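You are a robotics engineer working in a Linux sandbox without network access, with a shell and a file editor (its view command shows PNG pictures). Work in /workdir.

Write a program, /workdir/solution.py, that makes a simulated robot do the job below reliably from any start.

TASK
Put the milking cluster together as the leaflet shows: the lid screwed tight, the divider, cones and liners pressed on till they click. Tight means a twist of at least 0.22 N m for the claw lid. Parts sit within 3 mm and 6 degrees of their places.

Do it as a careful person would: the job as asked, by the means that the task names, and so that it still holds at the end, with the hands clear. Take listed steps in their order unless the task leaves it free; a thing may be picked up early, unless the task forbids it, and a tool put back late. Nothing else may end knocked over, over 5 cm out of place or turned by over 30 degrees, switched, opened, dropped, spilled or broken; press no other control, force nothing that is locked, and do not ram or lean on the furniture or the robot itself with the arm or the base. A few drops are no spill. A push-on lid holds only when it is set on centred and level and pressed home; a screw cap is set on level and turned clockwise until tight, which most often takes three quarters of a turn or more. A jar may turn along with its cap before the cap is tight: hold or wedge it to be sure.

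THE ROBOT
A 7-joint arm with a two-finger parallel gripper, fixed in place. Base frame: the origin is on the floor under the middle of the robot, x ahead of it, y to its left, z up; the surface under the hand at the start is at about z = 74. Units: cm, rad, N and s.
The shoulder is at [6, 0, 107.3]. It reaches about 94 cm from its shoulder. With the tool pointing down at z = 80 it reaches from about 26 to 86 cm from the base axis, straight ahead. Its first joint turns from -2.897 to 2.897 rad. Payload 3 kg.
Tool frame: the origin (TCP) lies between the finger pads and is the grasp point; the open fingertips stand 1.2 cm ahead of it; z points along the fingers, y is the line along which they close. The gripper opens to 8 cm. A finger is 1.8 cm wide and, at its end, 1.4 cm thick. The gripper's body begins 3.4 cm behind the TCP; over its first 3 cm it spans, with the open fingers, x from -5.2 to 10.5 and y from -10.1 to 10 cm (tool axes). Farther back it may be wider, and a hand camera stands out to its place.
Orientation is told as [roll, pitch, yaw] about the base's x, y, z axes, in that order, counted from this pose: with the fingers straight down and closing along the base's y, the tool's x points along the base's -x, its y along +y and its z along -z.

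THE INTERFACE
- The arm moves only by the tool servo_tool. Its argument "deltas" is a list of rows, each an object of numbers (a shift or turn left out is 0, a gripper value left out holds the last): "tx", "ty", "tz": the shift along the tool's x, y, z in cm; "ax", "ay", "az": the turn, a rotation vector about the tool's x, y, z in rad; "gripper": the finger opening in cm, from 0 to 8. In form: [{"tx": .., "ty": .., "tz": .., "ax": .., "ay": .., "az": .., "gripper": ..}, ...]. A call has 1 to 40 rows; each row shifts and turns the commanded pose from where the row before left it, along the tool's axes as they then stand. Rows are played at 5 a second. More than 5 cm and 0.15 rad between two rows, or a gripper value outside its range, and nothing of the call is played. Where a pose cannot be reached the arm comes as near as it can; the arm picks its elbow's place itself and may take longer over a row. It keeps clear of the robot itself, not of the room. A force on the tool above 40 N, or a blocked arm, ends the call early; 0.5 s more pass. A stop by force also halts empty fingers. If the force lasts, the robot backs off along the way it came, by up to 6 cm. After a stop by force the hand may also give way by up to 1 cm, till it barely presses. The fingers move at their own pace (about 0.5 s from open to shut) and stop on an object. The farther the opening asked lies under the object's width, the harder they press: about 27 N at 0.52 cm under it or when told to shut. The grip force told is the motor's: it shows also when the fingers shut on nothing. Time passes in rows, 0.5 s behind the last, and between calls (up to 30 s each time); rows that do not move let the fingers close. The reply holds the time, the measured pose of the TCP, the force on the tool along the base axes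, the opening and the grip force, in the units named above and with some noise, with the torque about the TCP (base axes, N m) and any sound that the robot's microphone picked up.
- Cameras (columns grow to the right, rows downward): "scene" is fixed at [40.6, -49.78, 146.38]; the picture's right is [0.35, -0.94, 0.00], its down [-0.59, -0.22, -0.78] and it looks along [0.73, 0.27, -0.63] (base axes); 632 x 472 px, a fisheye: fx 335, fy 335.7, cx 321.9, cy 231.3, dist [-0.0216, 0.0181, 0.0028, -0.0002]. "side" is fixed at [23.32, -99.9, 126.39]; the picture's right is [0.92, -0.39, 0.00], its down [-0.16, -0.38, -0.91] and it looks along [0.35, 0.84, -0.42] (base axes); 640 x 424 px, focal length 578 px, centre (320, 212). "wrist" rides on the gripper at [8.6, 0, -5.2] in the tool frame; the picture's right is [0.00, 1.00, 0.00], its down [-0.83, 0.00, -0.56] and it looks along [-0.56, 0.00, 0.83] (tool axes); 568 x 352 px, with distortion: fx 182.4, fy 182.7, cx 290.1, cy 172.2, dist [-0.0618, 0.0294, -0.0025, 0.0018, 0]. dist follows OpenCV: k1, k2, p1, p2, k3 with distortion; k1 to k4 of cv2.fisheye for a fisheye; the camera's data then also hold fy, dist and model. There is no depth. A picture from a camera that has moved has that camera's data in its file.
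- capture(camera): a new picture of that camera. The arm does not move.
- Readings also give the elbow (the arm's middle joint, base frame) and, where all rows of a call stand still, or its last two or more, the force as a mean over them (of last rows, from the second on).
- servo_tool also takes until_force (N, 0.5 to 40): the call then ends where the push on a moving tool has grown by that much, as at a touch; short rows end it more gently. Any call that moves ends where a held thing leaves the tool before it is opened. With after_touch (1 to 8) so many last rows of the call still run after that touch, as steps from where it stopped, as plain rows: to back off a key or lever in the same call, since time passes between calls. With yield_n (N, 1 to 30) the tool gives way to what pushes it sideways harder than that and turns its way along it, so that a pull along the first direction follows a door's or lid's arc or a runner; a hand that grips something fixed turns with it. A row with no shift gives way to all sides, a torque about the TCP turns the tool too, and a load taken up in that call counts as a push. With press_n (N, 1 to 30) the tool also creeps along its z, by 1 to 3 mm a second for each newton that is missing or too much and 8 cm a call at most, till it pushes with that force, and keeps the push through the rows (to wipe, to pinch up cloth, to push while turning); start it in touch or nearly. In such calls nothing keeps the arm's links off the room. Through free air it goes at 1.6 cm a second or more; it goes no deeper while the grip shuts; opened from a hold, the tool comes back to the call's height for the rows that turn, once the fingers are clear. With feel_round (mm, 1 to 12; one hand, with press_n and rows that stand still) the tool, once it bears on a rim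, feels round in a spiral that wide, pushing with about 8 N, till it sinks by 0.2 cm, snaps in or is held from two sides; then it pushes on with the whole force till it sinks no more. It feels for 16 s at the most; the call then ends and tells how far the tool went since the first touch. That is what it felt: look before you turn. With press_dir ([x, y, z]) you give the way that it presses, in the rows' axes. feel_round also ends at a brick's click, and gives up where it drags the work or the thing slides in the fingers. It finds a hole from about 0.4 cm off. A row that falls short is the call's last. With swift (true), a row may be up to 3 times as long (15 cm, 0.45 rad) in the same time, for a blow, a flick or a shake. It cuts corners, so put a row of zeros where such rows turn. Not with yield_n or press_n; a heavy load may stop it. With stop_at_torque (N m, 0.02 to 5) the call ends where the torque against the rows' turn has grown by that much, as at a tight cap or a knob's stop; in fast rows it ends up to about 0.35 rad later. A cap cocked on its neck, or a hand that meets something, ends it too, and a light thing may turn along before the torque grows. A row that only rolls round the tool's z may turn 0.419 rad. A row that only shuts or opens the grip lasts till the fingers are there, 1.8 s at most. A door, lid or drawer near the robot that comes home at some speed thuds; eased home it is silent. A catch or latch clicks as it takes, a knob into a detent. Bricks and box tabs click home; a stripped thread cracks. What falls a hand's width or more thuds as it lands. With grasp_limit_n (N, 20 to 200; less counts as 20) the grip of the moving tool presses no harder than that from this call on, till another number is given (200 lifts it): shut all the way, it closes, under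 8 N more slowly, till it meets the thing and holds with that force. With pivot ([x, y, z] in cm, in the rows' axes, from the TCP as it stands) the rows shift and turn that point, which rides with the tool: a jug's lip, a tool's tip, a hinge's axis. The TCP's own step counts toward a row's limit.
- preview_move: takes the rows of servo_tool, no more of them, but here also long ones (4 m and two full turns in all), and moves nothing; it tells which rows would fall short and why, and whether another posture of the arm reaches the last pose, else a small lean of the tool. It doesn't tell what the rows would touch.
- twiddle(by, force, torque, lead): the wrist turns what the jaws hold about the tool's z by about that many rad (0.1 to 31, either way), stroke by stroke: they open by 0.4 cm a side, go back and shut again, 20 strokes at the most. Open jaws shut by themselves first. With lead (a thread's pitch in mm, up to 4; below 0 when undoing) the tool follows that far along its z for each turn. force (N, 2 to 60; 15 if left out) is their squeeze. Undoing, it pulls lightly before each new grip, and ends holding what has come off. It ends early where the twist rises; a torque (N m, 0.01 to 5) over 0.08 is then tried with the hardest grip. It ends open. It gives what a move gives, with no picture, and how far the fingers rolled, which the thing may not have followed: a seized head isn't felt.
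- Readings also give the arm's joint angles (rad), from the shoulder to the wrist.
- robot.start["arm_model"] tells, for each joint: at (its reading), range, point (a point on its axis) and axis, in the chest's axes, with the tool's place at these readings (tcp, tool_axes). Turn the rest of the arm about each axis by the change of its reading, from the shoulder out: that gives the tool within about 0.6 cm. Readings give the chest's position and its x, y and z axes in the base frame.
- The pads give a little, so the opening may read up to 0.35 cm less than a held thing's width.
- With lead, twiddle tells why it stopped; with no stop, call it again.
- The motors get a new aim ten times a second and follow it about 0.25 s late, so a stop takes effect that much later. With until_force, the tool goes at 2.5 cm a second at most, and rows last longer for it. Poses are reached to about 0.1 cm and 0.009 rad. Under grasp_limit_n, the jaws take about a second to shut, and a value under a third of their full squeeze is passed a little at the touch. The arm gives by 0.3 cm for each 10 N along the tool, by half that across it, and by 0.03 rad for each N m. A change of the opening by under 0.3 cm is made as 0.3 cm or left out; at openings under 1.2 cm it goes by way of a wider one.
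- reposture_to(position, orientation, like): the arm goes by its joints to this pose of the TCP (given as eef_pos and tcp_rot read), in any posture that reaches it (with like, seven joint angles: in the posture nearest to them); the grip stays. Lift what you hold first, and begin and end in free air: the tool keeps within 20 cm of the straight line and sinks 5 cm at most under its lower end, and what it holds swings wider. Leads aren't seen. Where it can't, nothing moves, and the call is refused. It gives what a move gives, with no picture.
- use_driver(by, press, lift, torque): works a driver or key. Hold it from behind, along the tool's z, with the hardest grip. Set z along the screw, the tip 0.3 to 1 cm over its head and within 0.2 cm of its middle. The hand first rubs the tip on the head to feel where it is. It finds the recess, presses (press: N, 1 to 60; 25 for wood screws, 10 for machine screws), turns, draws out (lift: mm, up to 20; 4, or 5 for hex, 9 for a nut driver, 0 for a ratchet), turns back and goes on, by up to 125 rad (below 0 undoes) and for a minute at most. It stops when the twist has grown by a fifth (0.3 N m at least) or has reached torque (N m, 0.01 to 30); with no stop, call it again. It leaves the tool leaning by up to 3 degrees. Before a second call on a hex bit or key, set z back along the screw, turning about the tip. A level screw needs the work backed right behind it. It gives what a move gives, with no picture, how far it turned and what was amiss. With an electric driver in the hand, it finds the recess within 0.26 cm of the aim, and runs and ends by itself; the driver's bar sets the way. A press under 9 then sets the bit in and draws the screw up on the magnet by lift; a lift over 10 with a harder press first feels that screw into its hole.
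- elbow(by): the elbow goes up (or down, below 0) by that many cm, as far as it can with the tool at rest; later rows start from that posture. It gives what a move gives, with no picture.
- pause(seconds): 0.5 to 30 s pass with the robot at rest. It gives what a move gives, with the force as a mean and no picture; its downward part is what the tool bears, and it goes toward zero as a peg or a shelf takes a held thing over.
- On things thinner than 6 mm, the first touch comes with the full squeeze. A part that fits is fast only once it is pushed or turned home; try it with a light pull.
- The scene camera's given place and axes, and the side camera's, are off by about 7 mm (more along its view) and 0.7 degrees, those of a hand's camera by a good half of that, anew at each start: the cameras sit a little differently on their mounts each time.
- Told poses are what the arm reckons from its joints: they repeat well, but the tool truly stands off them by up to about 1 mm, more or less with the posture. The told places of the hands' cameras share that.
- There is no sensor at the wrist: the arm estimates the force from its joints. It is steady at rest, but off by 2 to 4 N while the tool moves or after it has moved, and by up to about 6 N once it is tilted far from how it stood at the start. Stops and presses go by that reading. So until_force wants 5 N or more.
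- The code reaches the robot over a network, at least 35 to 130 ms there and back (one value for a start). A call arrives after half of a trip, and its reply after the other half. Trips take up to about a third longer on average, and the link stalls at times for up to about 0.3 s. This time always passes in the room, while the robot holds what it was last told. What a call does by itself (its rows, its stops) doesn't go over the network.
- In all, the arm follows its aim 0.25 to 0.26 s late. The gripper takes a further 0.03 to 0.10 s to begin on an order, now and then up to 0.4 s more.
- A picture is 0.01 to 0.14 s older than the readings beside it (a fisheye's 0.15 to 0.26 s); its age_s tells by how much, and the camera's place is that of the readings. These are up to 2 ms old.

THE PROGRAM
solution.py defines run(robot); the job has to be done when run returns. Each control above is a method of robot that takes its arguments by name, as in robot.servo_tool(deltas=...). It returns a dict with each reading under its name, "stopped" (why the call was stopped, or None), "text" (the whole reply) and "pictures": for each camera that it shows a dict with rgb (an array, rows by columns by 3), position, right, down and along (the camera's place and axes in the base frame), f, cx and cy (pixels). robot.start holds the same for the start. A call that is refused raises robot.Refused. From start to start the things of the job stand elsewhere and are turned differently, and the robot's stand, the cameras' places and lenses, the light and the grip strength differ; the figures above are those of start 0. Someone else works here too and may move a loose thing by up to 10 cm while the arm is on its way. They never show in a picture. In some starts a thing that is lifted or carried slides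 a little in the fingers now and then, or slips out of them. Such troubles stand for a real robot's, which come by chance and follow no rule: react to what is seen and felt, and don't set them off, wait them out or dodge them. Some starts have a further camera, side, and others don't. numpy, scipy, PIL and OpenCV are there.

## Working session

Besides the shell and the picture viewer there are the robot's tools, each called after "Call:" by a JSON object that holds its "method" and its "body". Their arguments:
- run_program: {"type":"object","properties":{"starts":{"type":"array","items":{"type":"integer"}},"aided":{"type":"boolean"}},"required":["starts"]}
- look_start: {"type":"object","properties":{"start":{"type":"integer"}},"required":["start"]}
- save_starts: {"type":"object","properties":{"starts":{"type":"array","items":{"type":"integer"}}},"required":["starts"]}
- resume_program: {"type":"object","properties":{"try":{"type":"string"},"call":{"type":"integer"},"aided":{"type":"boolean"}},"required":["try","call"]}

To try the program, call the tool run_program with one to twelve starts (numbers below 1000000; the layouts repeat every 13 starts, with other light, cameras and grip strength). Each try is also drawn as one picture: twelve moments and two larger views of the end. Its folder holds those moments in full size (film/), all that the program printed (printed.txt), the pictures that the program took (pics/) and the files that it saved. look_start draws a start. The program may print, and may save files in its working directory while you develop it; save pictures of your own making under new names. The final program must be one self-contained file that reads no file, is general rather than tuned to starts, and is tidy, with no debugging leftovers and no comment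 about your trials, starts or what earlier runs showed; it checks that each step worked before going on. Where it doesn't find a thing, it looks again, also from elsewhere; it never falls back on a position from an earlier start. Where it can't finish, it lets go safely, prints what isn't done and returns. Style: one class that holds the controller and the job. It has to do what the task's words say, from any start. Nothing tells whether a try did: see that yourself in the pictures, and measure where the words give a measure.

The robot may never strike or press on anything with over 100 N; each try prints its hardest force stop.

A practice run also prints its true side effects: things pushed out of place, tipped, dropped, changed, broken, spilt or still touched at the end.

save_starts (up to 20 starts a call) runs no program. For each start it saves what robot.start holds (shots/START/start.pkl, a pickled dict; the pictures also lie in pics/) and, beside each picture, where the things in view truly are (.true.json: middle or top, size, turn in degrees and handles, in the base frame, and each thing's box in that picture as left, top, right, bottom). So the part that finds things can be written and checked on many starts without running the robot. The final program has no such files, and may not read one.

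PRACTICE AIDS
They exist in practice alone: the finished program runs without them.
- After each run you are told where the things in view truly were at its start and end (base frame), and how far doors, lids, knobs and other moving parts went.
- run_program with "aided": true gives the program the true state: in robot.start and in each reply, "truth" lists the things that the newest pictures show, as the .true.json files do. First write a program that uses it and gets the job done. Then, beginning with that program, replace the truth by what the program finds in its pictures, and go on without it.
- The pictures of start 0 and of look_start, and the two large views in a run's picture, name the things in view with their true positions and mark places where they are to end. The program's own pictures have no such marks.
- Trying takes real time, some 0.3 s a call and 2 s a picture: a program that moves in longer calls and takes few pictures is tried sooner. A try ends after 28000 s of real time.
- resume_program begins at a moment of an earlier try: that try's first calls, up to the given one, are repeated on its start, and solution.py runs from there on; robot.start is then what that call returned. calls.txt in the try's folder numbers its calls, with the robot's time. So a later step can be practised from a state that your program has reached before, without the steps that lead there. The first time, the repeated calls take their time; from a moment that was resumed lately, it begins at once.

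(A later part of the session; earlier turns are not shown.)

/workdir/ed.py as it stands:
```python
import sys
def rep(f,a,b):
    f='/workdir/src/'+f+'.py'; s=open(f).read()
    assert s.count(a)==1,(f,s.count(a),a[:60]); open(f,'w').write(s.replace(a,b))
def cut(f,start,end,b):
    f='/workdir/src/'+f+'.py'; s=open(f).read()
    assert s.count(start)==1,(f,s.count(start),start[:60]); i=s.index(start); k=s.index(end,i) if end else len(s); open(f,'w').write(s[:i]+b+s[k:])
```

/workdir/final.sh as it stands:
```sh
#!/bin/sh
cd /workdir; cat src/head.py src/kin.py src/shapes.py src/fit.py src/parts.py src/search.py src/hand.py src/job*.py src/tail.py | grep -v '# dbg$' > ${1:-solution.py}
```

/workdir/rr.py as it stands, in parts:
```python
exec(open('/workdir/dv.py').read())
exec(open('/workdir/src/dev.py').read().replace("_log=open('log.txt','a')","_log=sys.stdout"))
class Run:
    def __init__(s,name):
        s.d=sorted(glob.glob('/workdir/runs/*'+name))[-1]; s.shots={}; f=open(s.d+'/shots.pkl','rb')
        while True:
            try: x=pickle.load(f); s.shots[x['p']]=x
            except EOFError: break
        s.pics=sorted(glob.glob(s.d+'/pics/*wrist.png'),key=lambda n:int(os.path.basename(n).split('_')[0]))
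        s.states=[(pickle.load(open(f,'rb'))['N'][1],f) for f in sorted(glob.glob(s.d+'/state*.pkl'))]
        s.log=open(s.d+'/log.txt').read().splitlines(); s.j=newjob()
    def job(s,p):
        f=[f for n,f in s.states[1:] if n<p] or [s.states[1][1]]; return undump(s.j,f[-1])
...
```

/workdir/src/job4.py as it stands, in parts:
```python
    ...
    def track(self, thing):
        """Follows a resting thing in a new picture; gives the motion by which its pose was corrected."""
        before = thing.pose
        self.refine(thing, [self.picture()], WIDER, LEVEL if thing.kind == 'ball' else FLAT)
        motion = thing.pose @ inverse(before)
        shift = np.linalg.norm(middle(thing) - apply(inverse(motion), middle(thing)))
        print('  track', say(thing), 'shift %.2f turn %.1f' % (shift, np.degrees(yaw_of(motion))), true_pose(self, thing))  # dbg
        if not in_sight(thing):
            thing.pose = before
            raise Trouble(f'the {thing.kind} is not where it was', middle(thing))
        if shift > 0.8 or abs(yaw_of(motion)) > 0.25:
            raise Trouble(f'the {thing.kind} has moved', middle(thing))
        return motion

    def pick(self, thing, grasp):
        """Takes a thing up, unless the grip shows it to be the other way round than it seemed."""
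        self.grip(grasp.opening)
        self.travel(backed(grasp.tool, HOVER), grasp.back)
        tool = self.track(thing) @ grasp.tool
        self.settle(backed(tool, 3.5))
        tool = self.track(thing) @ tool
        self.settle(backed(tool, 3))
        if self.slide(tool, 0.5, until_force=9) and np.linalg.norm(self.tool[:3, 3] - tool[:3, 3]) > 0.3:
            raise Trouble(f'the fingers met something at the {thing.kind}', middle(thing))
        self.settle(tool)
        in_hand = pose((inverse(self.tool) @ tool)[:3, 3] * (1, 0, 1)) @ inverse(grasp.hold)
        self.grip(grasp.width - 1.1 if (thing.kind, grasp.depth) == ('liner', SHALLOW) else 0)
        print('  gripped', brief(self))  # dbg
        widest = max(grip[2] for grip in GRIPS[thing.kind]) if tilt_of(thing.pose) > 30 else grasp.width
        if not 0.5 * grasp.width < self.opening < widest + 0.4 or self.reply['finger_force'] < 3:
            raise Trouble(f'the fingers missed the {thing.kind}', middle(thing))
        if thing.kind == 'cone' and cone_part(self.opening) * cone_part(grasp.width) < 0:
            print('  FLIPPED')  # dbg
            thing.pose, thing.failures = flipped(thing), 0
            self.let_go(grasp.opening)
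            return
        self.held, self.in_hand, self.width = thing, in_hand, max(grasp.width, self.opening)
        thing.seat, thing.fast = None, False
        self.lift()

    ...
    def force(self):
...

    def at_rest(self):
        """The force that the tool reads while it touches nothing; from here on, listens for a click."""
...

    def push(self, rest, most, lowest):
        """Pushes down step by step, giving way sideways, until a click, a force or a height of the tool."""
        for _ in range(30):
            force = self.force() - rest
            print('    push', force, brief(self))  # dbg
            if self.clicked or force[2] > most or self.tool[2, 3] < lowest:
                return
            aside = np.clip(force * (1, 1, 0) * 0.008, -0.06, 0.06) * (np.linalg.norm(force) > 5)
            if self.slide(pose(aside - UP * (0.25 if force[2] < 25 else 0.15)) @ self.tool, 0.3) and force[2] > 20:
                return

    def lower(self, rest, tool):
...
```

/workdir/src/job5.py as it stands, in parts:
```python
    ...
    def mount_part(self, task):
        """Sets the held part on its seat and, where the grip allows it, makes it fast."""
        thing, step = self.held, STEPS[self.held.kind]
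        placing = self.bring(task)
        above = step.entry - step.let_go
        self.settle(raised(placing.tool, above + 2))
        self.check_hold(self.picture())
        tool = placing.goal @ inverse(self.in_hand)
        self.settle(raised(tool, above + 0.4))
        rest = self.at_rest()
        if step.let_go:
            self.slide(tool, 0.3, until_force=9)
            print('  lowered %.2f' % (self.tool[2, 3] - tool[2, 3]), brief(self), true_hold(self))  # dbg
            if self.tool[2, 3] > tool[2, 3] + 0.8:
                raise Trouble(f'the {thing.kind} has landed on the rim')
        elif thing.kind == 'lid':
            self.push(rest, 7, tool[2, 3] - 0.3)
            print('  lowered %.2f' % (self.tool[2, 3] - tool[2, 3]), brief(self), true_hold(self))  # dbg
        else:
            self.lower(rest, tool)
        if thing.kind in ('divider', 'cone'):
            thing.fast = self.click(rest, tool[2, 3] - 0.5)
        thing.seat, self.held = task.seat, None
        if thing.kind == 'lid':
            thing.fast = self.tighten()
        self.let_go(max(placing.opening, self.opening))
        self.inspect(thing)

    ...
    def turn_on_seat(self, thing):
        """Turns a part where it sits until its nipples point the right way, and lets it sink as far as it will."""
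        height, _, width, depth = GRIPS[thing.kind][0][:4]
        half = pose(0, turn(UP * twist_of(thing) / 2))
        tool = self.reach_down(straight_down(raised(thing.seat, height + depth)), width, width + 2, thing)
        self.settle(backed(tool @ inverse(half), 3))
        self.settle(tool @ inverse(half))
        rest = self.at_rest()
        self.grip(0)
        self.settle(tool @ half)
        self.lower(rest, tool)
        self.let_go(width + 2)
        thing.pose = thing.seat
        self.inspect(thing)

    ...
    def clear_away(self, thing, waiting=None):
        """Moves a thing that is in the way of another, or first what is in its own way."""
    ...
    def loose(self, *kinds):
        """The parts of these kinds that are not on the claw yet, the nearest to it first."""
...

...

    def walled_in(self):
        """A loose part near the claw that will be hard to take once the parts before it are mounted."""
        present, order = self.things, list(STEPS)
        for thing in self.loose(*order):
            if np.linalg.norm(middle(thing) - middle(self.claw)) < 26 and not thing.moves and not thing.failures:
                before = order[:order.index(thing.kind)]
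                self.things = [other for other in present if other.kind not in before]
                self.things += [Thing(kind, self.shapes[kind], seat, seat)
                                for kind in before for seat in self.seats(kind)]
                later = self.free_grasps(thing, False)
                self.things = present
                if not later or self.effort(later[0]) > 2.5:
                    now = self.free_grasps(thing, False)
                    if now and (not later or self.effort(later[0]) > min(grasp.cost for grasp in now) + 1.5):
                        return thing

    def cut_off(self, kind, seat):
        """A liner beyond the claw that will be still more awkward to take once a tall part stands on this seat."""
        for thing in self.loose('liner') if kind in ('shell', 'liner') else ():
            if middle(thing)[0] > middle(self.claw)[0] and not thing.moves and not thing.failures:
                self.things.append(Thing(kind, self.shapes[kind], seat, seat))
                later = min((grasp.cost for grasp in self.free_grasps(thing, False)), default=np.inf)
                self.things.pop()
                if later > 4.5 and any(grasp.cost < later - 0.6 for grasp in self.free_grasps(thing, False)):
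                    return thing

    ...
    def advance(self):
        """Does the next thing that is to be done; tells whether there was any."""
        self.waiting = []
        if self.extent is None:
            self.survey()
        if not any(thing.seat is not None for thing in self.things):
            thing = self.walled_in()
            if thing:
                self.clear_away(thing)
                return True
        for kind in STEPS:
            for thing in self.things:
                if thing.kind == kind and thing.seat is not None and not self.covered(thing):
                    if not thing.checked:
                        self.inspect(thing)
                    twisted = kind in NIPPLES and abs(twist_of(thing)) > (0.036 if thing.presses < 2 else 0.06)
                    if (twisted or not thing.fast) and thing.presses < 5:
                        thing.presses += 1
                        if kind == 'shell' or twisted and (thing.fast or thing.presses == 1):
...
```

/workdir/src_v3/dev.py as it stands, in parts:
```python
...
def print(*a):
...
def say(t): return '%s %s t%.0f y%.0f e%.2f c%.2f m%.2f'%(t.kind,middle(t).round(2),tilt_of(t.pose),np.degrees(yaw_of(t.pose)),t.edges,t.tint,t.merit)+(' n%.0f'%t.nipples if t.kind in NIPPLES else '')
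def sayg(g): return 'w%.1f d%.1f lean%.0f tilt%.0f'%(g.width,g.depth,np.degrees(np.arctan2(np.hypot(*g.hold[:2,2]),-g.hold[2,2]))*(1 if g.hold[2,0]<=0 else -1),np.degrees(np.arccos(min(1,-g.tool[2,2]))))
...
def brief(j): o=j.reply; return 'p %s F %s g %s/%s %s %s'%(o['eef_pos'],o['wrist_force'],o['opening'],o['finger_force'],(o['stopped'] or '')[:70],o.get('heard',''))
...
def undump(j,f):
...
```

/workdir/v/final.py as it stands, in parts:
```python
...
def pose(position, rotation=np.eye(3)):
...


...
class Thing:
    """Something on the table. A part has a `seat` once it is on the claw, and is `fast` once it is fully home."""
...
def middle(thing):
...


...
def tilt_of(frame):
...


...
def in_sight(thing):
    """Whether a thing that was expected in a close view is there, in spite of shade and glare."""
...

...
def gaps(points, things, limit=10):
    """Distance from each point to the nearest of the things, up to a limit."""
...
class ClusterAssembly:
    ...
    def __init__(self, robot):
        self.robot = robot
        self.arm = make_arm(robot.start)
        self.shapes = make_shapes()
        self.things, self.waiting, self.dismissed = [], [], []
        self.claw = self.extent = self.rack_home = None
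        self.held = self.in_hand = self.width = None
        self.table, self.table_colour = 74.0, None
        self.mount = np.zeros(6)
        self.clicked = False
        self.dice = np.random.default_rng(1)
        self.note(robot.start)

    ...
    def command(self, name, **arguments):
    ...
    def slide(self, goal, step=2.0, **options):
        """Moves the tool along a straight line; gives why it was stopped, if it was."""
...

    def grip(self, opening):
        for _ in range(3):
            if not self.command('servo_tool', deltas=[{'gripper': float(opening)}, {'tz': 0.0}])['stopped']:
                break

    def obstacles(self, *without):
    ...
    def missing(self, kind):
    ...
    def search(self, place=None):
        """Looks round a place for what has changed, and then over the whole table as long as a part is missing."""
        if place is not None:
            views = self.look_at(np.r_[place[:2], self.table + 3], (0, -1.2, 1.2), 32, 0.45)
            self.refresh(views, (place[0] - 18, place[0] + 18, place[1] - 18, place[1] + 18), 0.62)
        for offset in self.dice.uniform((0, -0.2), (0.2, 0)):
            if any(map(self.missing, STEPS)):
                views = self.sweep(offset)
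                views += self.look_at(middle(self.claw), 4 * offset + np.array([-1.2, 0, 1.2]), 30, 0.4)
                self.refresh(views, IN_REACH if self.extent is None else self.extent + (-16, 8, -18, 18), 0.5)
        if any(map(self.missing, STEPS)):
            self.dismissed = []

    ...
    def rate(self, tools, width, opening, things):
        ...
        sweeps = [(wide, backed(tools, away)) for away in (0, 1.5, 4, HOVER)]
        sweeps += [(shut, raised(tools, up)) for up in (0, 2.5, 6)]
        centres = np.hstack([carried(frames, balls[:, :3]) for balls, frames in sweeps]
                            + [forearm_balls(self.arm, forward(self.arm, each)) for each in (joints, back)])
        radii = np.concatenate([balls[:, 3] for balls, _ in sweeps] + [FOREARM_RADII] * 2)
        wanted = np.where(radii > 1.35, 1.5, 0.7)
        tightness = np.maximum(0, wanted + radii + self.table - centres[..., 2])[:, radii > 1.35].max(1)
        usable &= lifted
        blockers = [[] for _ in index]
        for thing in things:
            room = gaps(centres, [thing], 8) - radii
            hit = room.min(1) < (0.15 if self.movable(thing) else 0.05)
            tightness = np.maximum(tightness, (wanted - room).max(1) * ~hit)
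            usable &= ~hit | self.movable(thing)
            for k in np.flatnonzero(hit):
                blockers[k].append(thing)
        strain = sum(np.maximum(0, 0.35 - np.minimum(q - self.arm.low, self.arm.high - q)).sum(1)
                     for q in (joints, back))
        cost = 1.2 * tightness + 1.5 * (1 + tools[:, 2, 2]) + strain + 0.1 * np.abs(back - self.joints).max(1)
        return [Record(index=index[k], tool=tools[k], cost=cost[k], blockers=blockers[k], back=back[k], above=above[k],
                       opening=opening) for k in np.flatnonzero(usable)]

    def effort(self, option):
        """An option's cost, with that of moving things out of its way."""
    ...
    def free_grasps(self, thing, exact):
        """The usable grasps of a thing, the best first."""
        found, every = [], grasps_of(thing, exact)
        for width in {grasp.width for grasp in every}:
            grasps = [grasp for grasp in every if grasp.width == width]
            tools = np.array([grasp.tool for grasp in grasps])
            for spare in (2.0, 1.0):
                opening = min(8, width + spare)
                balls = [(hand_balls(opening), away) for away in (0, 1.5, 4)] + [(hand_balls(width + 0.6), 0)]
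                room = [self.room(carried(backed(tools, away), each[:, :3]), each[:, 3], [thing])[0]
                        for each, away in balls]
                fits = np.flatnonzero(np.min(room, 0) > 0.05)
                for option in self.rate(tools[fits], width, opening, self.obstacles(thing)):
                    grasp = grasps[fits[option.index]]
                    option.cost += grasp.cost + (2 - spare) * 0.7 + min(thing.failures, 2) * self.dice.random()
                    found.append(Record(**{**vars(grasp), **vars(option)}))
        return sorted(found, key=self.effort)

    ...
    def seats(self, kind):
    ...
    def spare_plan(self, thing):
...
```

```bash
cd /workdir; for r in 030_start44 032_start61 032_start63 035_start105; do echo == $r; grep -B3 -A2 "STOP.*'pick'" runs/$r/log.txt | cut -c1-190; done; grep -h -c gripped runs/03[0-5]*/log.txt | paste -sd+ | bc
```

```text
== 030_start44
1579 c1012 p177 plan divider [50.74 12.81 75.57] t109 y135 e0.72 c0.68 m0.95 n55 spare cost 11.3 w2.6 d0.8 lean-96 tilt17 []
1602 c1018 p178   track divider [50.93 12.74 75.57] t109 y136 e0.64 c0.85 m0.95 n55 shift 0.20 turn 0.9 | true-est [-0.23  0.06 -0.07] tilt 109 yaw 136
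1609 c1024 p179   track divider [51.14 12.62 75.57] t109 y138 e0.56 c0.94 m0.95 n55 shift 0.24 turn 1.9 | true-est [-0.44  0.18 -0.07] tilt 109 yaw 136
1613 c1028 p179   STOP servo_tool  at 40 N  [50.28, 13.2, 76.06] ['advance', 'install', 'carry_out', 'pick']
1615 c1029 p179   gripped p [50.28, 13.2, 76.06] F [0.2, 0.6, -1.2] g 2.53/42.2  
1617 c1030 p179   lifted [0. 0. 8.] p [50.23, 13.2, 84.03] F [0.4, 1.1, -0.4] g 2.53/41.5  
== 032_start61
1056 c755 p96 plan cone [87.08 29.74 75.86] t105 y144 e0.53 c0.73 m0.69 spare cost 9.5 w2.7 d0.7 lean-88 tilt21 []
1070 c762 p97   track cone [87.21 29.69 75.86] t105 y145 e0.64 c0.76 m0.69 shift 0.15 turn 1.0 | true-est [-0.21 -0.19 -0.06] tilt 105 yaw 57
1076 c768 p98   track cone [87.34 29.65 75.86] t105 y145 e0.55 c0.76 m0.69 shift 0.13 turn -0.4 | true-est [-0.34 -0.15 -0.06] tilt 105 yaw 57
1085 c776 p98   STOP servo_tool  at 59 N  [85.76, 30.27, 76.12] ['advance', 'install', 'carry_out', 'pick']
1087 c777 p98   gripped p [85.9, 30.3, 76.13] F [-1.8, 0.2, 0.4] g 2.56/35.1  
1089 c778 p98   lifted [0. 0. 8.] p [85.86, 30.22, 84.05] F [-1.1, 0.6, -1.3] g 2.56/35.2  
== 032_start63
  94 c69 p18 plan liner [75.19 -7.04 76.58] t77 y-94 e0.79 c0.98 m1.20 spare cost 1.0 w5.4 d0.0 lean-96 tilt21 []
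 126 c74 p19   track liner [75.17 -6.88 76.58] t77 y-95 e0.75 c0.99 m1.20 shift 0.16 turn -0.4 | true-est [ 0.03 -0.22  0.02] tilt 77 yaw 37
 130 c77 p20   track liner [75.16 -6.85 76.58] t77 y-95 e0.76 c0.99 m1.20 shift 0.04 turn 0.1 | true-est [ 0.04 -0.25  0.02] tilt 77 yaw 37
 141 c87 p20   STOP servo_tool  at 52 N  [74.69, -10.19, 77.02] ['advance', 'clear_away', 'carry_out', 'pick']
 143 c88 p20   gripped p [74.68, -10.19, 77.06] F [-0.3, -1.0, 1.9] g 3.7/29.8  
 147 c91 p20   lifted [1.73 1.   8.  ] p [76.41, -9.17, 84.99] F [1.2, -0.2, 0.1] g 3.7/30.0  
== 035_start105
 150 c93 p24 plan liner [ 78.18 -14.23  76.57] t77 y-108 e0.44 c0.76 m0.87 spare cost 1.7 w5.4 d0.7 lean64 tilt23 []
 169 c100 p25   track liner [ 78.13 -14.42  76.57] t77 y-108 e0.63 c0.87 m0.87 shift 0.19 turn 0.2 | true-est [ 0.17  0.12 -0.47] tilt 77 yaw 114
 175 c106 p26   track liner [ 78.14 -14.37  76.57] t77 y-108 e0.33 c0.80 m0.87 shift 0.05 turn -0.6 | true-est [ 0.16  0.07 -0.47] tilt 77 yaw 114
 185 c116 p26   STOP servo_tool  at 40 N  [76.87, -17.73, 78.25] ['advance', 'clear_away', 'carry_out', 'pick']
 187 c117 p26   gripped p [76.86, -17.69, 78.3] F [1.7, -1.1, 2.6] g 3.53/26.7  
 189 c118 p26   lifted [0. 0. 8.] p [76.83, -17.73, 86.23] F [0.8, -0.8, 0.0] g 3.53/26.4  
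--
1251 c805 p110 plan divider [ 68.51 -13.49  75.55] t0 y46 e0.43 c0.87 m0.83 n33 seat cost 1.8 w2.6 d0.7 lean-16 tilt16 []
1263 c812 p111   track divider [ 68.15 -13.95  75.55] t0 y50 e0.62 c0.95 m0.83 n33 shift 0.59 turn 3.8 | true-est [0.15 0.25 0.05] tilt 0 yaw -42
1269 c818 p112   track divider [ 68.15 -14.    75.55] t0 y48 e0.52 c0.91 m0.83 n33 shift 0.05 turn -1.6 | true-est [0.15 0.3  0.05] tilt 0 yaw -42
1273 c823 p112   STOP servo_tool  at 40 N  [67.8, -14.47, 78.34] ['advance', 'install', 'carry_out', 'pick']
1275 c823 p112 TROUBLE the fingers met something at the divider [ 68.15 -14.    75.55] p [67.8, -14.47, 78.34] F [0.8, -0.5, 1.4] g 4.59/0.1 stopped in row 5: the force on the tool passed it
1306 c848 p117   confirm divider [ 68.48 -13.51  75.55] t0 y48 e0.56 c0.88 m0.94 n39 | true-est [-0.18 -0.19  0.05] tilt 0 yaw -42 [(0, 0.94), (0, 0.9), (180, 0.77), (109, 0.5), (56, 0.5)]bash: bc: command not found
```

```bash
cd /workdir; cat src/fit.py | sed -n 1,166p
```

```text
# ---------------------------------------------------------------- pictures

def make_view(picture, tool, opening):
    axes = Rotation.from_matrix(np.array([picture['right'], picture['down'], picture['along']]).T).as_matrix()
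    rgb = np.asarray(picture['rgb'], np.float32)
    view = Record(told=pose(picture['position'], axes), tool=tool, rgb=rgb, tone=np.sqrt(rgb + 8),
                  focal=np.array([picture['f'], picture.get('fy', picture['f'])]),
                  centre=np.array([picture['cx'], picture['cy']]),
                  lens=np.r_[picture.get('dist', []), np.zeros(5)][:5], opening=opening)
    view.camera = view.told
    view.free = free_of_hand(view)
    return view


def project(view, points, camera=None):
    camera = view.camera if camera is None else camera
    local = (points - camera[:3, 3]) @ camera[:3, :3]
    depth = np.maximum(local[..., 2], 0.3 * np.abs(local[..., :2]).max(-1) + 1e-6)
    x, y = local[..., 0] / depth, local[..., 1] / depth
    k1, k2, p1, p2, k3 = view.lens
    r2 = x * x + y * y
    gain = 1 + r2 * (k1 + r2 * (k2 + r2 * k3))
    bent = np.stack([x * gain + 2 * p1 * x * y + p2 * (r2 + 2 * x * x),
                     y * gain + p1 * (r2 + 2 * y * y) + 2 * p2 * x * y], -1)
    return bent * view.focal + view.centre


def free_of_hand(view):
    """1 where the picture is not covered by the hand itself."""
    height, width = view.rgb.shape[:2]
    free = np.ones((height, width), np.uint8)
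    boxes = [((-3, 2.6), (y, y + 4), (-8, -3.5)) for y in range(-10, 10, 4)]
    gap = view.opening / 2
    for side in (-1, 1):
        boxes += [((-1.0, 1.0), (side * gap, side * (gap + 1.5)), (-1.0, 1.2)),
                  ((-1.0, 1.0), (side * (gap + 0.3), side * (gap + 2.1)), (-2.2, -1.0)),
                  ((-1.1, 1.1), (side * (gap + 0.3), side * (gap + 2.8)), (-4.0, -2.2))]
    for box in boxes:
        corners = np.array(np.meshgrid(*box)).reshape(3, -1).T
        pixels = project(view, apply(view.tool, corners)).round().astype(np.int32)
        cv2.fillConvexPoly(free, cv2.convexHull(pixels), 0)
    free[:2], free[:, :2], free[:, -2:], free[int(height * 0.87):] = 0, 0, 0, 0
    return cv2.erode(free, np.ones((3, 3), np.uint8)).astype(np.float32)


def sample(image, pixels):
    flat = pixels.reshape(-1, 2).astype(np.float32)
    count = len(flat)
    padded = np.resize(flat, (count // 1024 + 1, 1024, 2)) if count else np.zeros((1, 1024, 2), np.float32)
    values = cv2.remap(image, padded, None, cv2.INTER_LINEAR, borderValue=0)
    return values.reshape(-1, *image.shape[2:])[:count].reshape(pixels.shape[:-1] + image.shape[2:])


def hidden(points, eye, things):
    """Which points are out of sight from the eye, behind any of the things."""
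    covered = np.zeros(len(points), bool)
    lengths = np.linalg.norm(eye - points, axis=1)
    for thing in things:
        back = inverse(thing.pose)
        starts = apply(back, points)
        rays = (apply(back, eye) - starts) / lengths[:, None] + 1e-9
        walls = (np.array([thing.shape.low, thing.shape.high])[:, None] - starts) / rays
        first, last = np.maximum(walls.min(0).max(1), 0.25), np.minimum(walls.max(0).min(1), lengths)
        near = np.flatnonzero((last > first) & ~covered)
        if len(near):
            steps = np.linspace(first[near], last[near], int((last - first)[near].max() / thing.shape.cell / 1.3) + 3)
            covered[near] = distance(thing.shape, starts[near] + steps[..., None] * rays[near]).min(0) < -0.05
    return covered


def outline(thing, view, others=(), only=True):
    """The thing's edge points that show in the view, with their pixels and outward normals."""
    shape = thing.shape
    eye = view.camera[:3, 3]
    sight = apply(inverse(thing.pose), eye) - shape.points
    left, right = (shape.left * sight).sum(1) > 0, (shape.right * sight).sum(1) > 0
    index = np.flatnonzero(((left != right) | (shape.crease & left & right)) & only)
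    pixels = project(view, apply(thing.pose, shape.points[index]))
    index = index[sample(view.free, pixels) > 0.99]
    index = index[~hidden(apply(thing.pose, shape.points[index]), eye, [thing, *others])]
    points = shape.points[index]
    pixels, onward, outward = (project(view, apply(thing.pose, points + 0.02 * step))
                               for step in (0, shape.along[index], shape.left[index] + shape.right[index]))
    normals = unit((onward - pixels)[:, ::-1] * (1, -1))
    normals *= np.where((normals * (outward - pixels)).sum(1) < 0, -1, 1)[:, None]
    return Record(thing=thing, view=view, points=points, pixels=pixels, normals=normals,
                  rim=(left != right)[index], nipple=(shape.piece[index] > 0) & shape.round)


def find_edges(line, reach):
    """Looks along each normal for the picture's edge; adds its place and how clear it is."""
    offsets = np.arange(-reach - 1.5, reach + 1.6, 0.5)
    across = line.pixels[:, None] + offsets[:, None] * line.normals[:, None]
    aside = 0.8 * line.normals[:, None, ::-1] * (1, -1)
    tones = sum(sample(line.view.tone, across + k * aside) for k in (-1, 0, 1)) / 3
    slope = np.linalg.norm(tones[:, 2:] - tones[:, :-2], axis=-1)
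    peak = (slope[:, 1:-1] >= slope[:, :-2]) & (slope[:, 1:-1] >= slope[:, 2:])
    merit = peak * np.minimum(slope[:, 1:-1], 1.5 + 0.2 * slope[:, 1:-1]) * np.exp(-(offsets[2:-2] / reach) ** 2)
    best, each = merit.argmax(1), np.arange(len(merit))
    before, top, after = (slope[each, best + k] for k in range(3))
    shift = offsets[best + 2] + 0.25 * np.clip((before - after) / np.minimum(before - 2 * top + after, -1e-6), -1, 1)
    line.found, line.shift = line.pixels + shift[:, None] * line.normals, shift
    usable = (merit[each, best] > 0) & (sample(line.view.free, line.found) > 0.99)
    line.clear = np.clip((top - 0.3) / 0.9, 0, 1) * usable
    return line


def nudged(frame, change, about=np.zeros(3)):
    """A frame shifted and turned by a small change, both in the outer axes, about a point of its own."""
    rotation = turn(change[3:]) @ frame[:3, :3]
    return pose(apply(frame, about) + change[:3] - rotation @ about, rotation)


def edge_rows(line):
    """Misfits of a line's points, and their derivatives by a nudge of the thing and by one of the camera."""
    thing, view = line.thing, line.view
    world = apply(thing.pose, line.points)
    pixels = project(view, world)
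    slope = np.stack([((project(view, world + 0.01 * axis) - pixels) * line.normals).sum(1) / 0.01
                      for axis in np.eye(3)], 1)
    by_thing = np.hstack([slope, np.cross(world - apply(thing.pose, thing.shape.middle), slope)])
    if thing.shape.round:
        by_thing[:, 3:] -= np.outer(by_thing[:, 3:] @ thing.pose[:3, 2] * ~line.nipple, thing.pose[:3, 2])
    axes = view.told[:3, :3]
    by_camera = -np.hstack([slope @ axes, np.cross(world - view.camera[:3, 3], slope) @ axes])
    return ((pixels - line.found) * line.normals).sum(1), by_thing, by_camera


def mount_camera(views, mount):
    for view in views:
        view.camera = view.told @ pose(mount[:3], turn(mount[3:]))


def fit(things, views, reaches=(5, 3, 2, 1.5), others=(), mount=None):
    """Moves the things (and the camera's mount, if given) until their edges lie on the pictures' edges.

    Each thing's `slack` tells how far each of its six freedoms may be expected to move."""
    size = 6 * len(things) + 6
    moved = np.zeros(size)
    stiffness = np.r_[np.concatenate([thing.slack for thing in things]), [0.5] * 3, [0.01] * 3] ** -2.0
    if mount is None:
        stiffness[-6:] = 1e12
    else:
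        moved[-6:] = mount
    for reach in reaches:
        lines = [(k, find_edges(outline(thing, view, [o for o in (*things, *others) if o is not thing]), reach))
                 for k, thing in enumerate(things) for view in views]
        for _ in range(3):
            normal, pull = np.diag(stiffness), -stiffness * moved
            for k, line in lines:
                misfit, by_thing, by_camera = edge_rows(line)
                weight = line.clear * np.where(line.rim, 1, 0.6) / (1 + (misfit / (0.3 * reach)) ** 2)
                rows = np.hstack([by_thing, by_camera])
                place = np.r_[6 * k:6 * k + 6, size - 6:size]
                normal[np.ix_(place, place)] += rows.T @ (rows * weight[:, None])
                pull[place] -= rows.T @ (weight * misfit)
            step = np.linalg.solve(normal, pull)
            moved += step
            for k, thing in enumerate(things):
                thing.pose = nudged(thing.pose, step[6 * k:6 * k + 6], thing.shape.middle)
            if mount is not None:
                mount[:] = moved[-6:]
                mount_camera(views, mount)
    return [line for _, line in lines]
```

```bash
cd /workdir; grep -n -A12 "^def in_sight\|^class Thing\|^def sits_on" src/*.py | cut -c1-170; grep -v "push\|HEARD" runs/035_start102/log.txt | sed -n 14,48p | cut -c1-200
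```

```text
src/search.py:97:class Thing:
src/search.py-98-    """Something on the table. A part has a `seat` once it is on the claw, and is `fast` once it is fully home."""
src/search.py-99-
src/search.py-100-    def __init__(self, kind, shape, where, seat=None):
src/search.py-101-        self.kind, self.shape, self.pose, self.seat, self.fast = kind, shape, where, seat, False
src/search.py-102-        self.slack, self.doubtful, self.checked = LOOSE, False, False
src/search.py-103-        self.edges = self.tint = self.belief = self.merit = self.nipples = 0.0
src/search.py-104-        self.moves = self.failures = self.presses = 0
src/search.py-105-
src/search.py-106-
src/search.py-107-def middle(thing):
src/search.py-108-    return apply(thing.pose, UP * thing.shape.middle[2])
src/search.py-109-
--
src/search.py:153:def in_sight(thing):
src/search.py-154-    """Whether a thing that was expected in a close view is there, in spite of shade and glare."""
src/search.py-155-    return thing.edges > (0.2 if thing.kind == 'divider' or thing.tint > 0.5 else 0.38) and thing.tint > 0.12
src/search.py-156-
src/search.py-157-
src/search.py:158:def sits_on(thing, seat):
src/search.py-159-    """Whether a part is over its seat and about level, however high."""
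src/search.py-160-    aside = np.linalg.norm((middle(thing) - seat[:3, 3])[:2])
src/search.py-161-    return aside < 0.7 and tilt_of(thing.pose) < (25 if thing.kind == 'seal' else 12)
src/search.py-162-
src/search.py-163-
src/search.py-164-def twist_of(thing):
src/search.py-165-    """By how much a part with nipples is turned from how it should sit."""
src/search.py-166-    return wrapped(yaw_of(inverse(thing.seat) @ thing.pose), NIPPLES[thing.kind])
src/search.py-167-
src/search.py-168-
src/search.py-169-def turn_to_nipples(thing, views, others):
src/search.py-170-    """Turns a thing about its axis to where its nipples show best; gives how clearly they show there."""
  88 c70 p18   found cone [70.5  39.27 76.15] t0 y-0 e0.90 c0.90 m1.27
  88 c70 p18   found cone [81.35  1.9  76.15] t0 y0 e0.88 c0.74 m1.09
  88 c70 p18   found cone [56.86 -3.07 76.15] t0 y0 e0.86 c0.68 m1.06
  88 c70 p18   found cone [58.87 14.2  76.15] t0 y-0 e0.87 c0.65 m1.01
  88 c70 p18   found seal [73.67 29.97 75.8 ] t0 y-0 e0.97 c1.00 m1.46
  88 c70 p18   found ball [83.9  38.13 74.96] t0 y0 e0.95 c0.99 m1.40
  88 c70 p18   found divider [57.74 34.96 75.1 ] t0 y13 e0.85 c0.92 m1.36 n203
  88 c70 p18 surveyed claw [66.95 -8.03 76.8 ] t0 y-0 e0.53 c0.53 m0.74 [-0.18 -0.17 -0.14 -0.   -0.   -0.  ] [ 53.59 102.04 -60.61  36.08]
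  88 c70 p18 clear liner [75.13 -7.09 76.58] t77 y-94 e0.82 c0.98 m1.21
  88 c70 p18 plan liner [75.13 -7.09 76.58] t77 y-94 e0.82 c0.98 m1.21 spare cost 1.0 w5.4 d0.0 lean-96 tilt21 []
 115 c75 p19   track liner [75.07 -7.02 76.58] t77 y-95 e0.73 c0.99 m1.21 shift 0.10 turn -0.3 | true-est [ 0.13 -0.08  0.02] tilt 77 yaw 37
 120 c80 p20   track liner [75.09 -7.   76.58] t77 y-95 e0.76 c0.99 m1.21 shift 0.03 turn -0.0 | true-est [ 0.11 -0.1   0.02] tilt 77 yaw 37
 126 c85 p20 TROUBLE the fingers met something at the liner [75.09 -7.   76.58] p [74.98, -9.77, 79.15] F [-0.8, -1.1, 2.2] g 7.41/0.2 stopped in row 5: the force on the tool changed by as much as was
 144 c100 p23 clear liner [ 76.06 -16.69  76.13] t77 y-147 e0.85 c0.99 m1.17
 144 c100 p23 plan liner [ 76.06 -16.69  76.13] t77 y-147 e0.85 c0.99 m1.17 spare cost 3.2 w2.7 d3.1 lean88 tilt14 []
 156 c105 p24   track liner [ 75.85 -16.74  76.13] t77 y-145 e0.63 c0.99 m1.17 shift 0.21 turn 1.7 | true-est [0.25 0.04 0.17] tilt 80 yaw -18
 162 c111 p25   track liner [ 75.78 -16.7   76.13] t77 y-146 e0.55 c0.96 m1.17 shift 0.08 turn -0.6 | true-est [ 0.32 -0.    0.17] tilt 80 yaw -18
 171 c118 p25   gripped p [73.17, -17.91, 79.93] F [-1.5, 1.2, -2.4] g 1.69/41.2  
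 173 c119 p25   lifted [0. 0. 8.] p [73.26, -17.97, 87.99] F [0.4, 0.8, -3.1] g 1.69/40.9  
 178 c124 p26   hold liner e0.14 [ 0.45 -0.   -0.44] across 0.36 1.0 | true-est [ 0.19 -0.08  0.18] tilt 83 yaw -49
 192 c134 p28   set down liner [59.86 25.75 76.13] t77 y-157 e0.86 c0.99 m1.17 | true-est [ 0.04 -0.05 -0.03] tilt 77 yaw -21
 192 c134 p28 plan ball [83.9  38.15 74.96] t0 y-0 e0.95 c0.99 m1.40 seat cost 2.1 w2.0 d0.7 lean-32 tilt32 []
 206 c140 p29   track ball [83.82 38.08 74.96] t0 y-0 e0.80 c0.94 m1.40 shift 0.11 turn -0.0 | true-est [0.18 0.02 0.04] tilt 0 yaw -167
 212 c146 p30   track ball [83.78 38.08 74.96] t0 y-0 e0.82 c0.95 m1.40 shift 0.04 turn 0.0 | true-est [0.22 0.02 0.04] tilt 0 yaw -167
 223 c156 p30   gripped p [83.38, 38.12, 75.57] F [-1.3, 2.0, -0.6] g 1.82/42.0  
 228 c159 p30   lifted [-6.06 -3.5   8.  ] p [77.33, 34.58, 83.57] F [-1.9, 0.6, 1.2] g 1.82/41.9  
 241 c168 p31   hold ball e0.47 [-0.04  0.    0.16] across 0.10 0.0 | true-est [ 0.02 -0.23  0.03] tilt 1 yaw 117
 248 c174 p31   lowered 0.06 p [66.86, -7.66, 81.17] F [-0.1, 1.1, 0.6] g 1.82/42.1   | true-est [ 0.04 -0.15  0.04] tilt 1 yaw 117
 256 c181 p32   inspect ball [67.1  -7.82 77.2 ] t0 y105 e0.65 c0.94 m1.40 [0.15 0.21 0.  ] | true-est [-0.1  -0.08  0.  ] tilt 10 yaw 134
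 256 c181 p32 plan seal [73.66 29.98 75.8 ] t0 y-0 e0.97 c1.00 m1.46 seat cost 1.1 w0.4 d0.8 lean0 tilt0 []
 265 c187 p33   track seal [73.64 30.   75.8 ] t0 y-0 e0.76 c0.96 m1.46 shift 0.03 turn 0.0 | true-est [0.06 0.   0.  ] tilt 0 yaw -90
 272 c193 p34   track seal [73.62 29.98 75.8 ] t0 y-0 e0.68 c0.86 m1.46 shift 0.03 turn 0.0 | true-est [0.08 0.02 0.  ] tilt 0 yaw -90
 282 c202 p34   gripped p [70.88, 29.89, 76.54] F [1.2, 0.0, 0.3] g 0.39/42.0  
 285 c203 p34   lifted [0. 0. 8.] p [70.84, 29.97, 84.5] F [-0.4, -0.3, -1.6] g 0.39/41.8  
 295 c212 p35   hold seal e0.72 [-0.19  0.    0.09] across 0.06 1.4 | true-est [-0.07  0.02 -0.06] tilt 0 yaw -106
```

```bash
cd /workdir; cp -r src src_v4; cat > e1.py <<'EOF'
from ed import *
cut('job5','    def walled_in(self):','    def cut_off(',
'''    def walled_in(self):
        """A loose part near the claw that will be hard to take once the parts before it are mounted."""
        present, order = self.things, list(STEPS)
        for thing in self.loose(*order):
            toppled = thing.kind != 'liner' and tilt_of(thing.pose) > 30
            before = order[:order.index(thing.kind) + toppled]
            near = np.linalg.norm(middle(thing) - middle(self.claw)) < 26
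            if near and not thing.moves and thing.failures < 3 and any(map(self.free_seats, before)):
                self.things = [other for other in present if other.kind not in before]
                self.things += [Thing(kind, self.shapes[kind], seat, seat)
                                for kind in before for seat in self.seats(kind)]
                later = self.free_grasps(thing, False)
                self.things = present
                if not later or self.effort(later[0]) > 2.5:
                    now = self.free_grasps(thing, False)
                    if now and (not later or self.effort(later[0]) > min(grasp.cost for grasp in now) + 1.5):
                        return thing

''')
rep('job5',"and not thing.moves and not thing.failures:\n                self.things.append","and not thing.moves and thing.failures < 3:\n                self.things.append")
rep('job5','''        if not any(thing.seat is not None for thing in self.things):
            thing = self.walled_in()
            if thing:
                self.clear_away(thing)
                return True
''','''        thing = self.walled_in()
        if thing:
            self.clear_away(thing)
            return True
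''')
rep('job3','''        blockers = [[] for _ in index]
        for thing in things:
            room = gaps(centres, [thing], 8) - radii
''','''        blockers, by_claw = [[] for _ in index], np.ones(len(index))
        for thing in things:
            room = gaps(centres, [thing], 8) - radii
            by_claw = room.min(1) if thing is self.claw else by_claw
''')
rep('job3',"opening=opening) for k in np.flatnonzero(usable)]","opening=opening, by_claw=by_claw[k]) for k in np.flatnonzero(usable)]")
rep('job3','''self.dice.random()
                    found''','''self.dice.random()
                    option.cost += 5 * max(0, 0.35 - option.by_claw)
                    found''')
rep('job','''    def grip(self, opening):
        for _ in range(3):
            if not self.command('servo_tool', deltas=[{'gripper': float(opening)}, {'tz': 0.0}])['stopped']:
                break
''','''    def grip(self, opening, **options):
        for _ in range(3):
            if not self.command('servo_tool', deltas=[{'gripper': float(opening)}, {'tz': 0.0}], **options)['stopped']:
                break

    def shut(self, opening=0):
        """Shuts the fingers gently, gives way if only one of them bears, and then squeezes in full."""
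        rest = self.force()
        self.grip(opening, grasp_limit_n=20)
        for _ in range(3):
            print('    shut', self.force() - rest, brief(self))  # dbg
            if np.linalg.norm(self.force() - rest) < 15:
                break
            self.slide(pose(0.015 * (self.force() - rest)) @ self.tool)
        self.grip(opening, grasp_limit_n=200)
''')
rep('job4',"self.grip(grasp.width - 1.1 if","self.shut(grasp.width - 1.1 if")
rep('job5',"        rest = self.at_rest()\n        self.grip(0)\n","        rest = self.at_rest()\n        self.shut()\n")
rep('job5',"        self.grip(0)\n        print('  gripped'","        self.shut()\n        print('  gripped'")
rep('job4','''            if self.slide(pose(aside - UP * (0.25 if force[2] < 25 else 0.15)) @ self.tool, 0.3) and force[2] > 20:
                return
''','''            goal = pose(aside - UP * (0.25 if force[2] < 25 else 0.15)) @ self.tool
            if self.slide(goal, 0.1 if force[2] < 4 else 0.3) and force[2] > 20:
                return
''')
rep('search',"and thing.tint > 0.12","and thing.tint > 0.12")
EOF
python e1.py; cat dv.py | head -30; grep -h "track lid" runs/03[0-5]*/log.txt | awk '{for(i=1;i<=NF;i++){if($i~/^e0/)e=$i; if($i~/^c[01]\./)c=$i}; print c,e}' | sort | head -20 | paste -sd' '; grep -h -B1 "TROUBLE the .* is not where" runs/03[0-5]*/log.txt | grep track | cut -c1-170
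```

```text
exec(open('/workdir/off.py').read())
exec(open('/workdir/src/hand.py').read()); exec(''.join(l for f in sorted(glob.glob('/workdir/src/job*.py')) for l in open(f) if 'claw = Thing' not in l or '# dbg' not in l))
def newjob(s=3): return ClusterAssembly(Record(start=pickle.load(open(f'/workdir/shots/{s}/start.pkl','rb'))))
def save(j,f): pickle.dump(([{k:v for k,v in vars(t).items() if k!='shape'} for t in j.things],j.mount,j.table_colour,j.table),open(f,'wb'))
def load(j,f):
    T,j.mount,j.table_colour,j.table=pickle.load(open(f,'rb')); j.things=[Record(shape=j.shapes[t['kind']],**t) for t in T]; return j
def vs_truth(t,TR):
    c=apply(t.pose,t.shape.middle if t.kind=='shell' else UP*t.shape.middle[2]); Q=[q for q in TR if t.kind==q['name'].split()[-1]]
    if not Q: return '(%.1f %.1f %.0f)'%(*c[:2],np.degrees(yaw_of(t.pose)))
    q=min(Q,key=lambda q:np.linalg.norm(c-q['centre'])); o='e%.1f t%.0f/%d'%(np.linalg.norm(c-q['centre']),tilt_of(t.pose),q['tilt'])
    if t.kind in NIPPLES: o+=' y%.0f n%.0f'%(np.degrees(wrapped(yaw_of(t.pose)-np.radians(q['yaw']-90),NIPPLES[t.kind])),t.nipples)
    return o
COL={'claw':(120,90,60),'rack':(160,160,160),'leaflet':(200,200,120),'board':(230,230,230),'shell':(90,160,90),'liner':(0,0,0),'lid':(255,120,0),'cone':(0,170,255),'seal':(0,0,255),'ball':(0,90,255),'divider':(120,0,120)}
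def topmap(j,box=(45,100,-62,10),k=7,tag='',balls=None):
    im=np.full((int((box[1]-box[0])*k),int((box[3]-box[2])*k),3),(170,205,225),np.uint8); px=lambda p:np.c_[(box[3]-p[:,1])*k,(box[1]-p[:,0])*k].astype(int)
    for r in (80,85,90): cv2.circle(im,tuple(px(np.array([[6.,0]]))[0].tolist()),int(r*k),(140,170,190),1)
    for t in j.things:
        for q in px(apply(t.pose,t.shape.points)): cv2.circle(im,tuple(q.tolist()),1,COL[t.kind],-1)
    if balls is not None:
        for q,r in zip(px(balls),balls[:,3]): cv2.circle(im,tuple(q.tolist()),int(r*k),(0,0,200),1)
    cv2.putText(im,tag,(4,18),0,.7,(0,0,255),2); cv2.rectangle(im,(0,0),im.shape[1::-1],(0,0,0),2); return im
c0.00 e0.00 c0.00 e0.07 c0.08 e0.42 c0.11 e0.39 c0.15 e0.67 c0.17 e0.39 c0.24 e0.45 c0.28 e0.37 c0.29 e0.77 c0.32 e0.71 c0.34 e0.70 c0.37 e0.75 c0.40 e0.28 c0.45 e0.85 c0.46 e0.64 c0.46 e0.68 c0.48 e0.63 c0.49 e0.62 c0.49 e0.63 c0.49 e0.76
 400 c261 p53   track ball [64.18 33.86 74.96] t0 y6 e0.00 c0.00 m0.54 shift 0.11 turn 0.0 | true-est [-180.18 -237.16  -73.96] tilt 161 yaw 119
 799 c533 p120   track cone [78.33  7.97 76.15] t0 y0 e0.08 c0.00 m1.04 shift 0.18 turn 0.0 | true-est [-5.33 -1.37 -0.05] tilt 0 yaw -77
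1003 c667 p150   track ball [73.52  6.69 74.96] t0 y9 e0.01 c0.00 m0.64 shift 0.03 turn 0.0 | true-est [-189.52 -209.99  -73.96] tilt 161 yaw 119
1294 c865 p196   track ball [60.29 20.73 74.96] t0 y-19 e0.01 c0.00 m0.54 shift 0.06 turn -0.0 | true-est [-176.29 -224.03  -73.96] tilt 161 yaw 119
 532 c346 p51   track divider [81.32  4.22 75.1 ] t0 y50 e0.11 c0.71 m1.13 n109 shift 0.10 turn -1.3 | true-est [ 0.08 -0.02  0.  ] tilt 0 yaw 51
 959 c598 p105   track divider [ 66.24 -23.32  75.1 ] t0 y-15 e0.07 c0.00 m0.83 n-2 shift 0.68 turn -10.5 | true-est [ 0.76 25.32  8.  ] tilt 0 yaw 76
1417 c851 p165   track divider [62.77  0.13 75.71] t56 y-139 e0.07 c0.53 m0.65 n-10 shift 0.28 turn -9.9 | true-est [4.23 1.87 7.39] tilt 0 yaw 76
2159 c1259 p263   track divider [53.84 35.19 75.1 ] t180 y67 e0.00 c0.00 m0.91 n11 shift 0.00 turn 0.0 | true-est [ 13.16 -33.19   8.  ] tilt 0 yaw 76
2430 c1428 p296   track divider [ 74.99 -49.82  75.1 ] t0 y111 e0.00 c0.00 m0.89 n-6 shift 0.00 turn 0.0 | true-est [-7.99 51.82  8.  ] tilt 0 yaw 76
3608 c2009 p442   track divider [63.41  4.09 76.13] t56 y139 e0.12 c0.72 m0.63 n-11 shift 0.15 turn 10.6 | true-est [ 3.59 -2.09  6.97] tilt 0 yaw 76
 329 c213 p39   track seal [76.65 32.12 75.88] t5 y-1 e0.25 c0.27 m0.86 shift 0.79 turn -0.8 | true-est [-0.05 -0.82 -0.08] tilt 0 yaw -85
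 473 c326 p53   track lid [79.72 11.84 76.8 ] t0 y-5 e0.35 c0.75 m1.00 shift 0.08 turn 0.0 | true-est [ 0.18  0.06 -0.  ] tilt 0 yaw -116
 503 c350 p58   track lid [79.71 11.85 76.8 ] t0 y-5 e0.34 c0.76 m1.00 shift 0.06 turn -0.0 | true-est [ 0.19  0.05 -0.  ] tilt 0 yaw -116
 549 c386 p65   track lid [79.96 12.16 76.8 ] t0 y-5 e0.31 c0.77 m0.84 shift 0.10 turn -0.0 | true-est [-0.06 -0.26 -0.  ] tilt 0 yaw -116
 592 c420 p72   track lid [79.72 11.83 76.8 ] t0 y6 e0.35 c0.76 m0.85 shift 0.05 turn -0.0 | true-est [ 0.18  0.07 -0.  ] tilt 0 yaw -116
1452 c934 p164   track divider [51.39 11.22 75.81] t109 y144 e0.11 c0.40 m1.15 n34 shift 0.05 turn -2.9 | true-est [ 0.01 -0.02 -0.31] tilt 109 yaw -22
 501 c372 p58   track lid [59.17 23.65 76.45] t0 y0 e0.07 c0.00 m1.18 shift 1.75 turn 0.0 | true-est [ 6.53  5.05 -0.45] tilt 0 yaw 135
1177 c707 p117   track divider [60.44 15.46 75.1 ] t0 y-51 e0.12 c0.90 m0.63 n-14 shift 0.11 turn -2.4 | true-est [ 6.56 -3.46  8.  ] tilt 0 yaw -174
 763 c555 p71   track cone [66.02 53.85 76.15] t0 y-0 e0.00 c0.00 m1.23 shift 0.00 turn 0.0 | true-est [-8.62  2.95 -0.05] tilt 0 yaw -54
 582 c411 p54   track cone [59.89 20.08 76.15] t0 y-0 e0.00 c0.00 m1.10 shift 0.00 turn -0.0 | true-est [ 7.61 -5.38 -0.05] tilt 0 yaw -73
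 345 c253 p38   track lid [77.29 11.75 76.45] t0 y0 e0.37 c0.28 m1.18 shift 0.06 turn -0.0 | true-est [ 0.11  0.25 -0.15] tilt 5 yaw -132
2162 c1431 p266   track cone [72.94 -1.25 76.6 ] t180 y0 e0.16 c0.03 m0.72 shift 0.39 turn 0.0 | true-est [0.46 1.85 3.6 ] tilt 0 yaw -127
2707 c1746 p345   track cone [73.98 -2.85 76.15] t0 y22 e0.03 c0.03 m0.92 shift 0.73 turn -0.0 | true-est [-0.58  3.45  4.05] tilt 0 yaw -127
1687 c1283 p162   track liner [63.36 31.14 76.13] t77 y28 e0.08 c0.00 m1.09 shift 0.48 turn -2.1 | true-est [-9.36 -3.34 -0.03] tilt 77 yaw 58
 445 c334 p46   track lid [48.49 51.12 76.  ] t0 y0 e0.00 c0.00 m1.27 shift 0.00 turn 0.0 | true-est [-6.59 -7.42 -0.  ] tilt 0 yaw 3
 632 c469 p64   track lid [91.87 21.34 76.66] t1 y-4 e0.28 c0.40 m0.91 shift 0.10 turn -0.8 | true-est [ 0.13  0.06 -0.66] tilt 0 yaw -101
2430 c1634 p233   track liner [ 54.13 -17.55  76.81] t79 y-157 e0.23 c0.49 m1.04 shift 0.06 turn -1.3 | true-est [ 0.27  0.25 -0.51] tilt 81 yaw 75
 344 c247 p38   track lid [77.31 11.95 76.45] t0 y-0 e0.39 c0.11 m1.17 shift 0.02 turn -0.0 | true-est [ 0.09  0.05 -0.15] tilt 5 yaw -132
 370 c269 p43   track lid [77.31 11.95 76.45] t0 y0 e0.42 c0.08 m1.17 shift 0.02 turn -0.0 | true-est [ 0.09  0.05 -0.15] tilt 5 yaw -132
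```

```bash
cd /workdir; cat > e2.py <<'EOF'
from ed import *
rep('job4',"        if not in_sight(thing):\n            thing.pose = before","        if not in_sight(thing) and not (thing.edges > 0.27 and shift < 0.15):\n            thing.pose = before")
EOF
python e2.py; cat > t17.py <<'EOF'
exec(open('rr.py').read())
import time
R=Run('035_start102')
for n,f in R.states[1:12]:
    j=undump(R.j,f); j.waiting=[]; j.dismissed=[]
    t=time.time(); w=j.walled_in(); print(f[-8:], 'seated',sum(t.seat is not None for t in j.things), say(w) if w else None, '%.1fs'%(time.time()-t))
j=undump(R.j,R.states[1][1]); j.waiting=[]; j.dismissed=[]
w=j.walled_in()
for g in j.free_grasps(w,False)[:12]: print(sayg(g),'cost %.2f'%g.cost,'claw %.2f'%g.by_claw,g.opening,[b.kind for b in g.blockers])
p=j.spare_plan(w); print(sayg(p.grasp),p.cost,p.grasp.by_claw)
EOF
python t17.py 2>&1 | tail -30 | cut -c1-170
```

```text
0100.pkl seated 0 liner [75.11 -7.11 76.58] t77 y-95 e0.83 c1.00 m1.21 3.3s
0134.pkl seated 0 liner [75.11 -7.11 76.58] t77 y-95 e0.83 c1.00 m1.21 3.3s
0181.pkl seated 1 liner [75.11 -7.11 76.58] t77 y-95 e0.83 c1.00 m1.21 3.2s
0236.pkl seated 2 liner [75.11 -7.11 76.58] t77 y-95 e0.83 c1.00 m1.21 3.1s
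0270.pkl seated 2 liner [75.11 -7.11 76.58] t77 y-95 e0.83 c1.00 m1.21 3.1s
0301.pkl seated 2 liner [75.11 -7.11 76.58] t77 y-95 e0.83 c1.00 m1.21 3.0s
0355.pkl seated 3 liner [75.11 -7.11 76.58] t77 y-95 e0.83 c1.00 m1.21 2.9s
0416.pkl seated 4 liner [75.11 -7.11 76.58] t77 y-95 e0.83 c1.00 m1.21 2.8s
0448.pkl seated 4 liner [75.11 -7.11 76.58] t77 y-95 e0.83 c1.00 m1.21 2.7s
0476.pkl seated 4 liner [75.11 -7.11 76.58] t77 y-95 e0.83 c1.00 m1.21 2.7s
0503.pkl seated 4 liner [75.11 -7.11 76.58] t77 y-95 e0.83 c1.00 m1.21 2.7s
w5.4 d0.7 lean72 tilt19 cost 1.28 claw 0.43 7.4 []
w5.4 d0.7 lean64 tilt22 cost 1.49 claw 0.47 7.4 []
w5.4 d0.7 lean72 tilt19 cost 1.53 claw 0.87 6.4 []
w5.4 d0.7 lean80 tilt19 cost 1.61 claw 0.38 7.4 []
w5.4 d0.0 lean-88 tilt14 cost 1.70 claw 0.33 6.4 []
w5.4 d0.0 lean-96 tilt27 cost 1.71 claw 0.64 6.4 []
w5.4 d0.7 lean-88 tilt14 cost 1.79 claw 0.71 6.4 []
w5.4 d0.7 lean-104 tilt33 cost 1.81 claw 0.32 7.4 []
w5.4 d0.7 lean-96 tilt21 cost 1.86 claw 0.23 7.4 []
w5.4 d0.0 lean-96 tilt21 cost 1.88 claw 0.43 6.4 []
w5.4 d0.7 lean72 tilt10 cost 1.89 claw 0.24 7.4 []
w5.4 d0.7 lean-104 tilt28 cost 1.91 claw 0.71 6.4 []
w5.4 d0.7 lean80 tilt19 1.6408701177908775 0.38260574340820314
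```

```bash
cd /workdir; cat > e3.py <<'EOF'
from ed import *
rep('job5','''        thing = self.walled_in()
        if thing:
            self.clear_away(thing)
            return True
''','''        thing = self.unsettled and self.walled_in()
        if thing:
            self.clear_away(thing)
            return True
        self.unsettled = False
''')
rep('job','        self.clicked = False\n        self.dice','        self.clicked = self.unsettled = False\n        self.dice')
rep('job2','''as long as a part is missing."""
''','''as long as a part is missing."""
        self.unsettled = True
''')
EOF
python e3.py; ./build.sh src/dev.py; ./final.sh v/final.py; python lint.py v/final.py | grep -v shadow; awk 'length>120' v/final.py
```

```text
unread fields {None}
```

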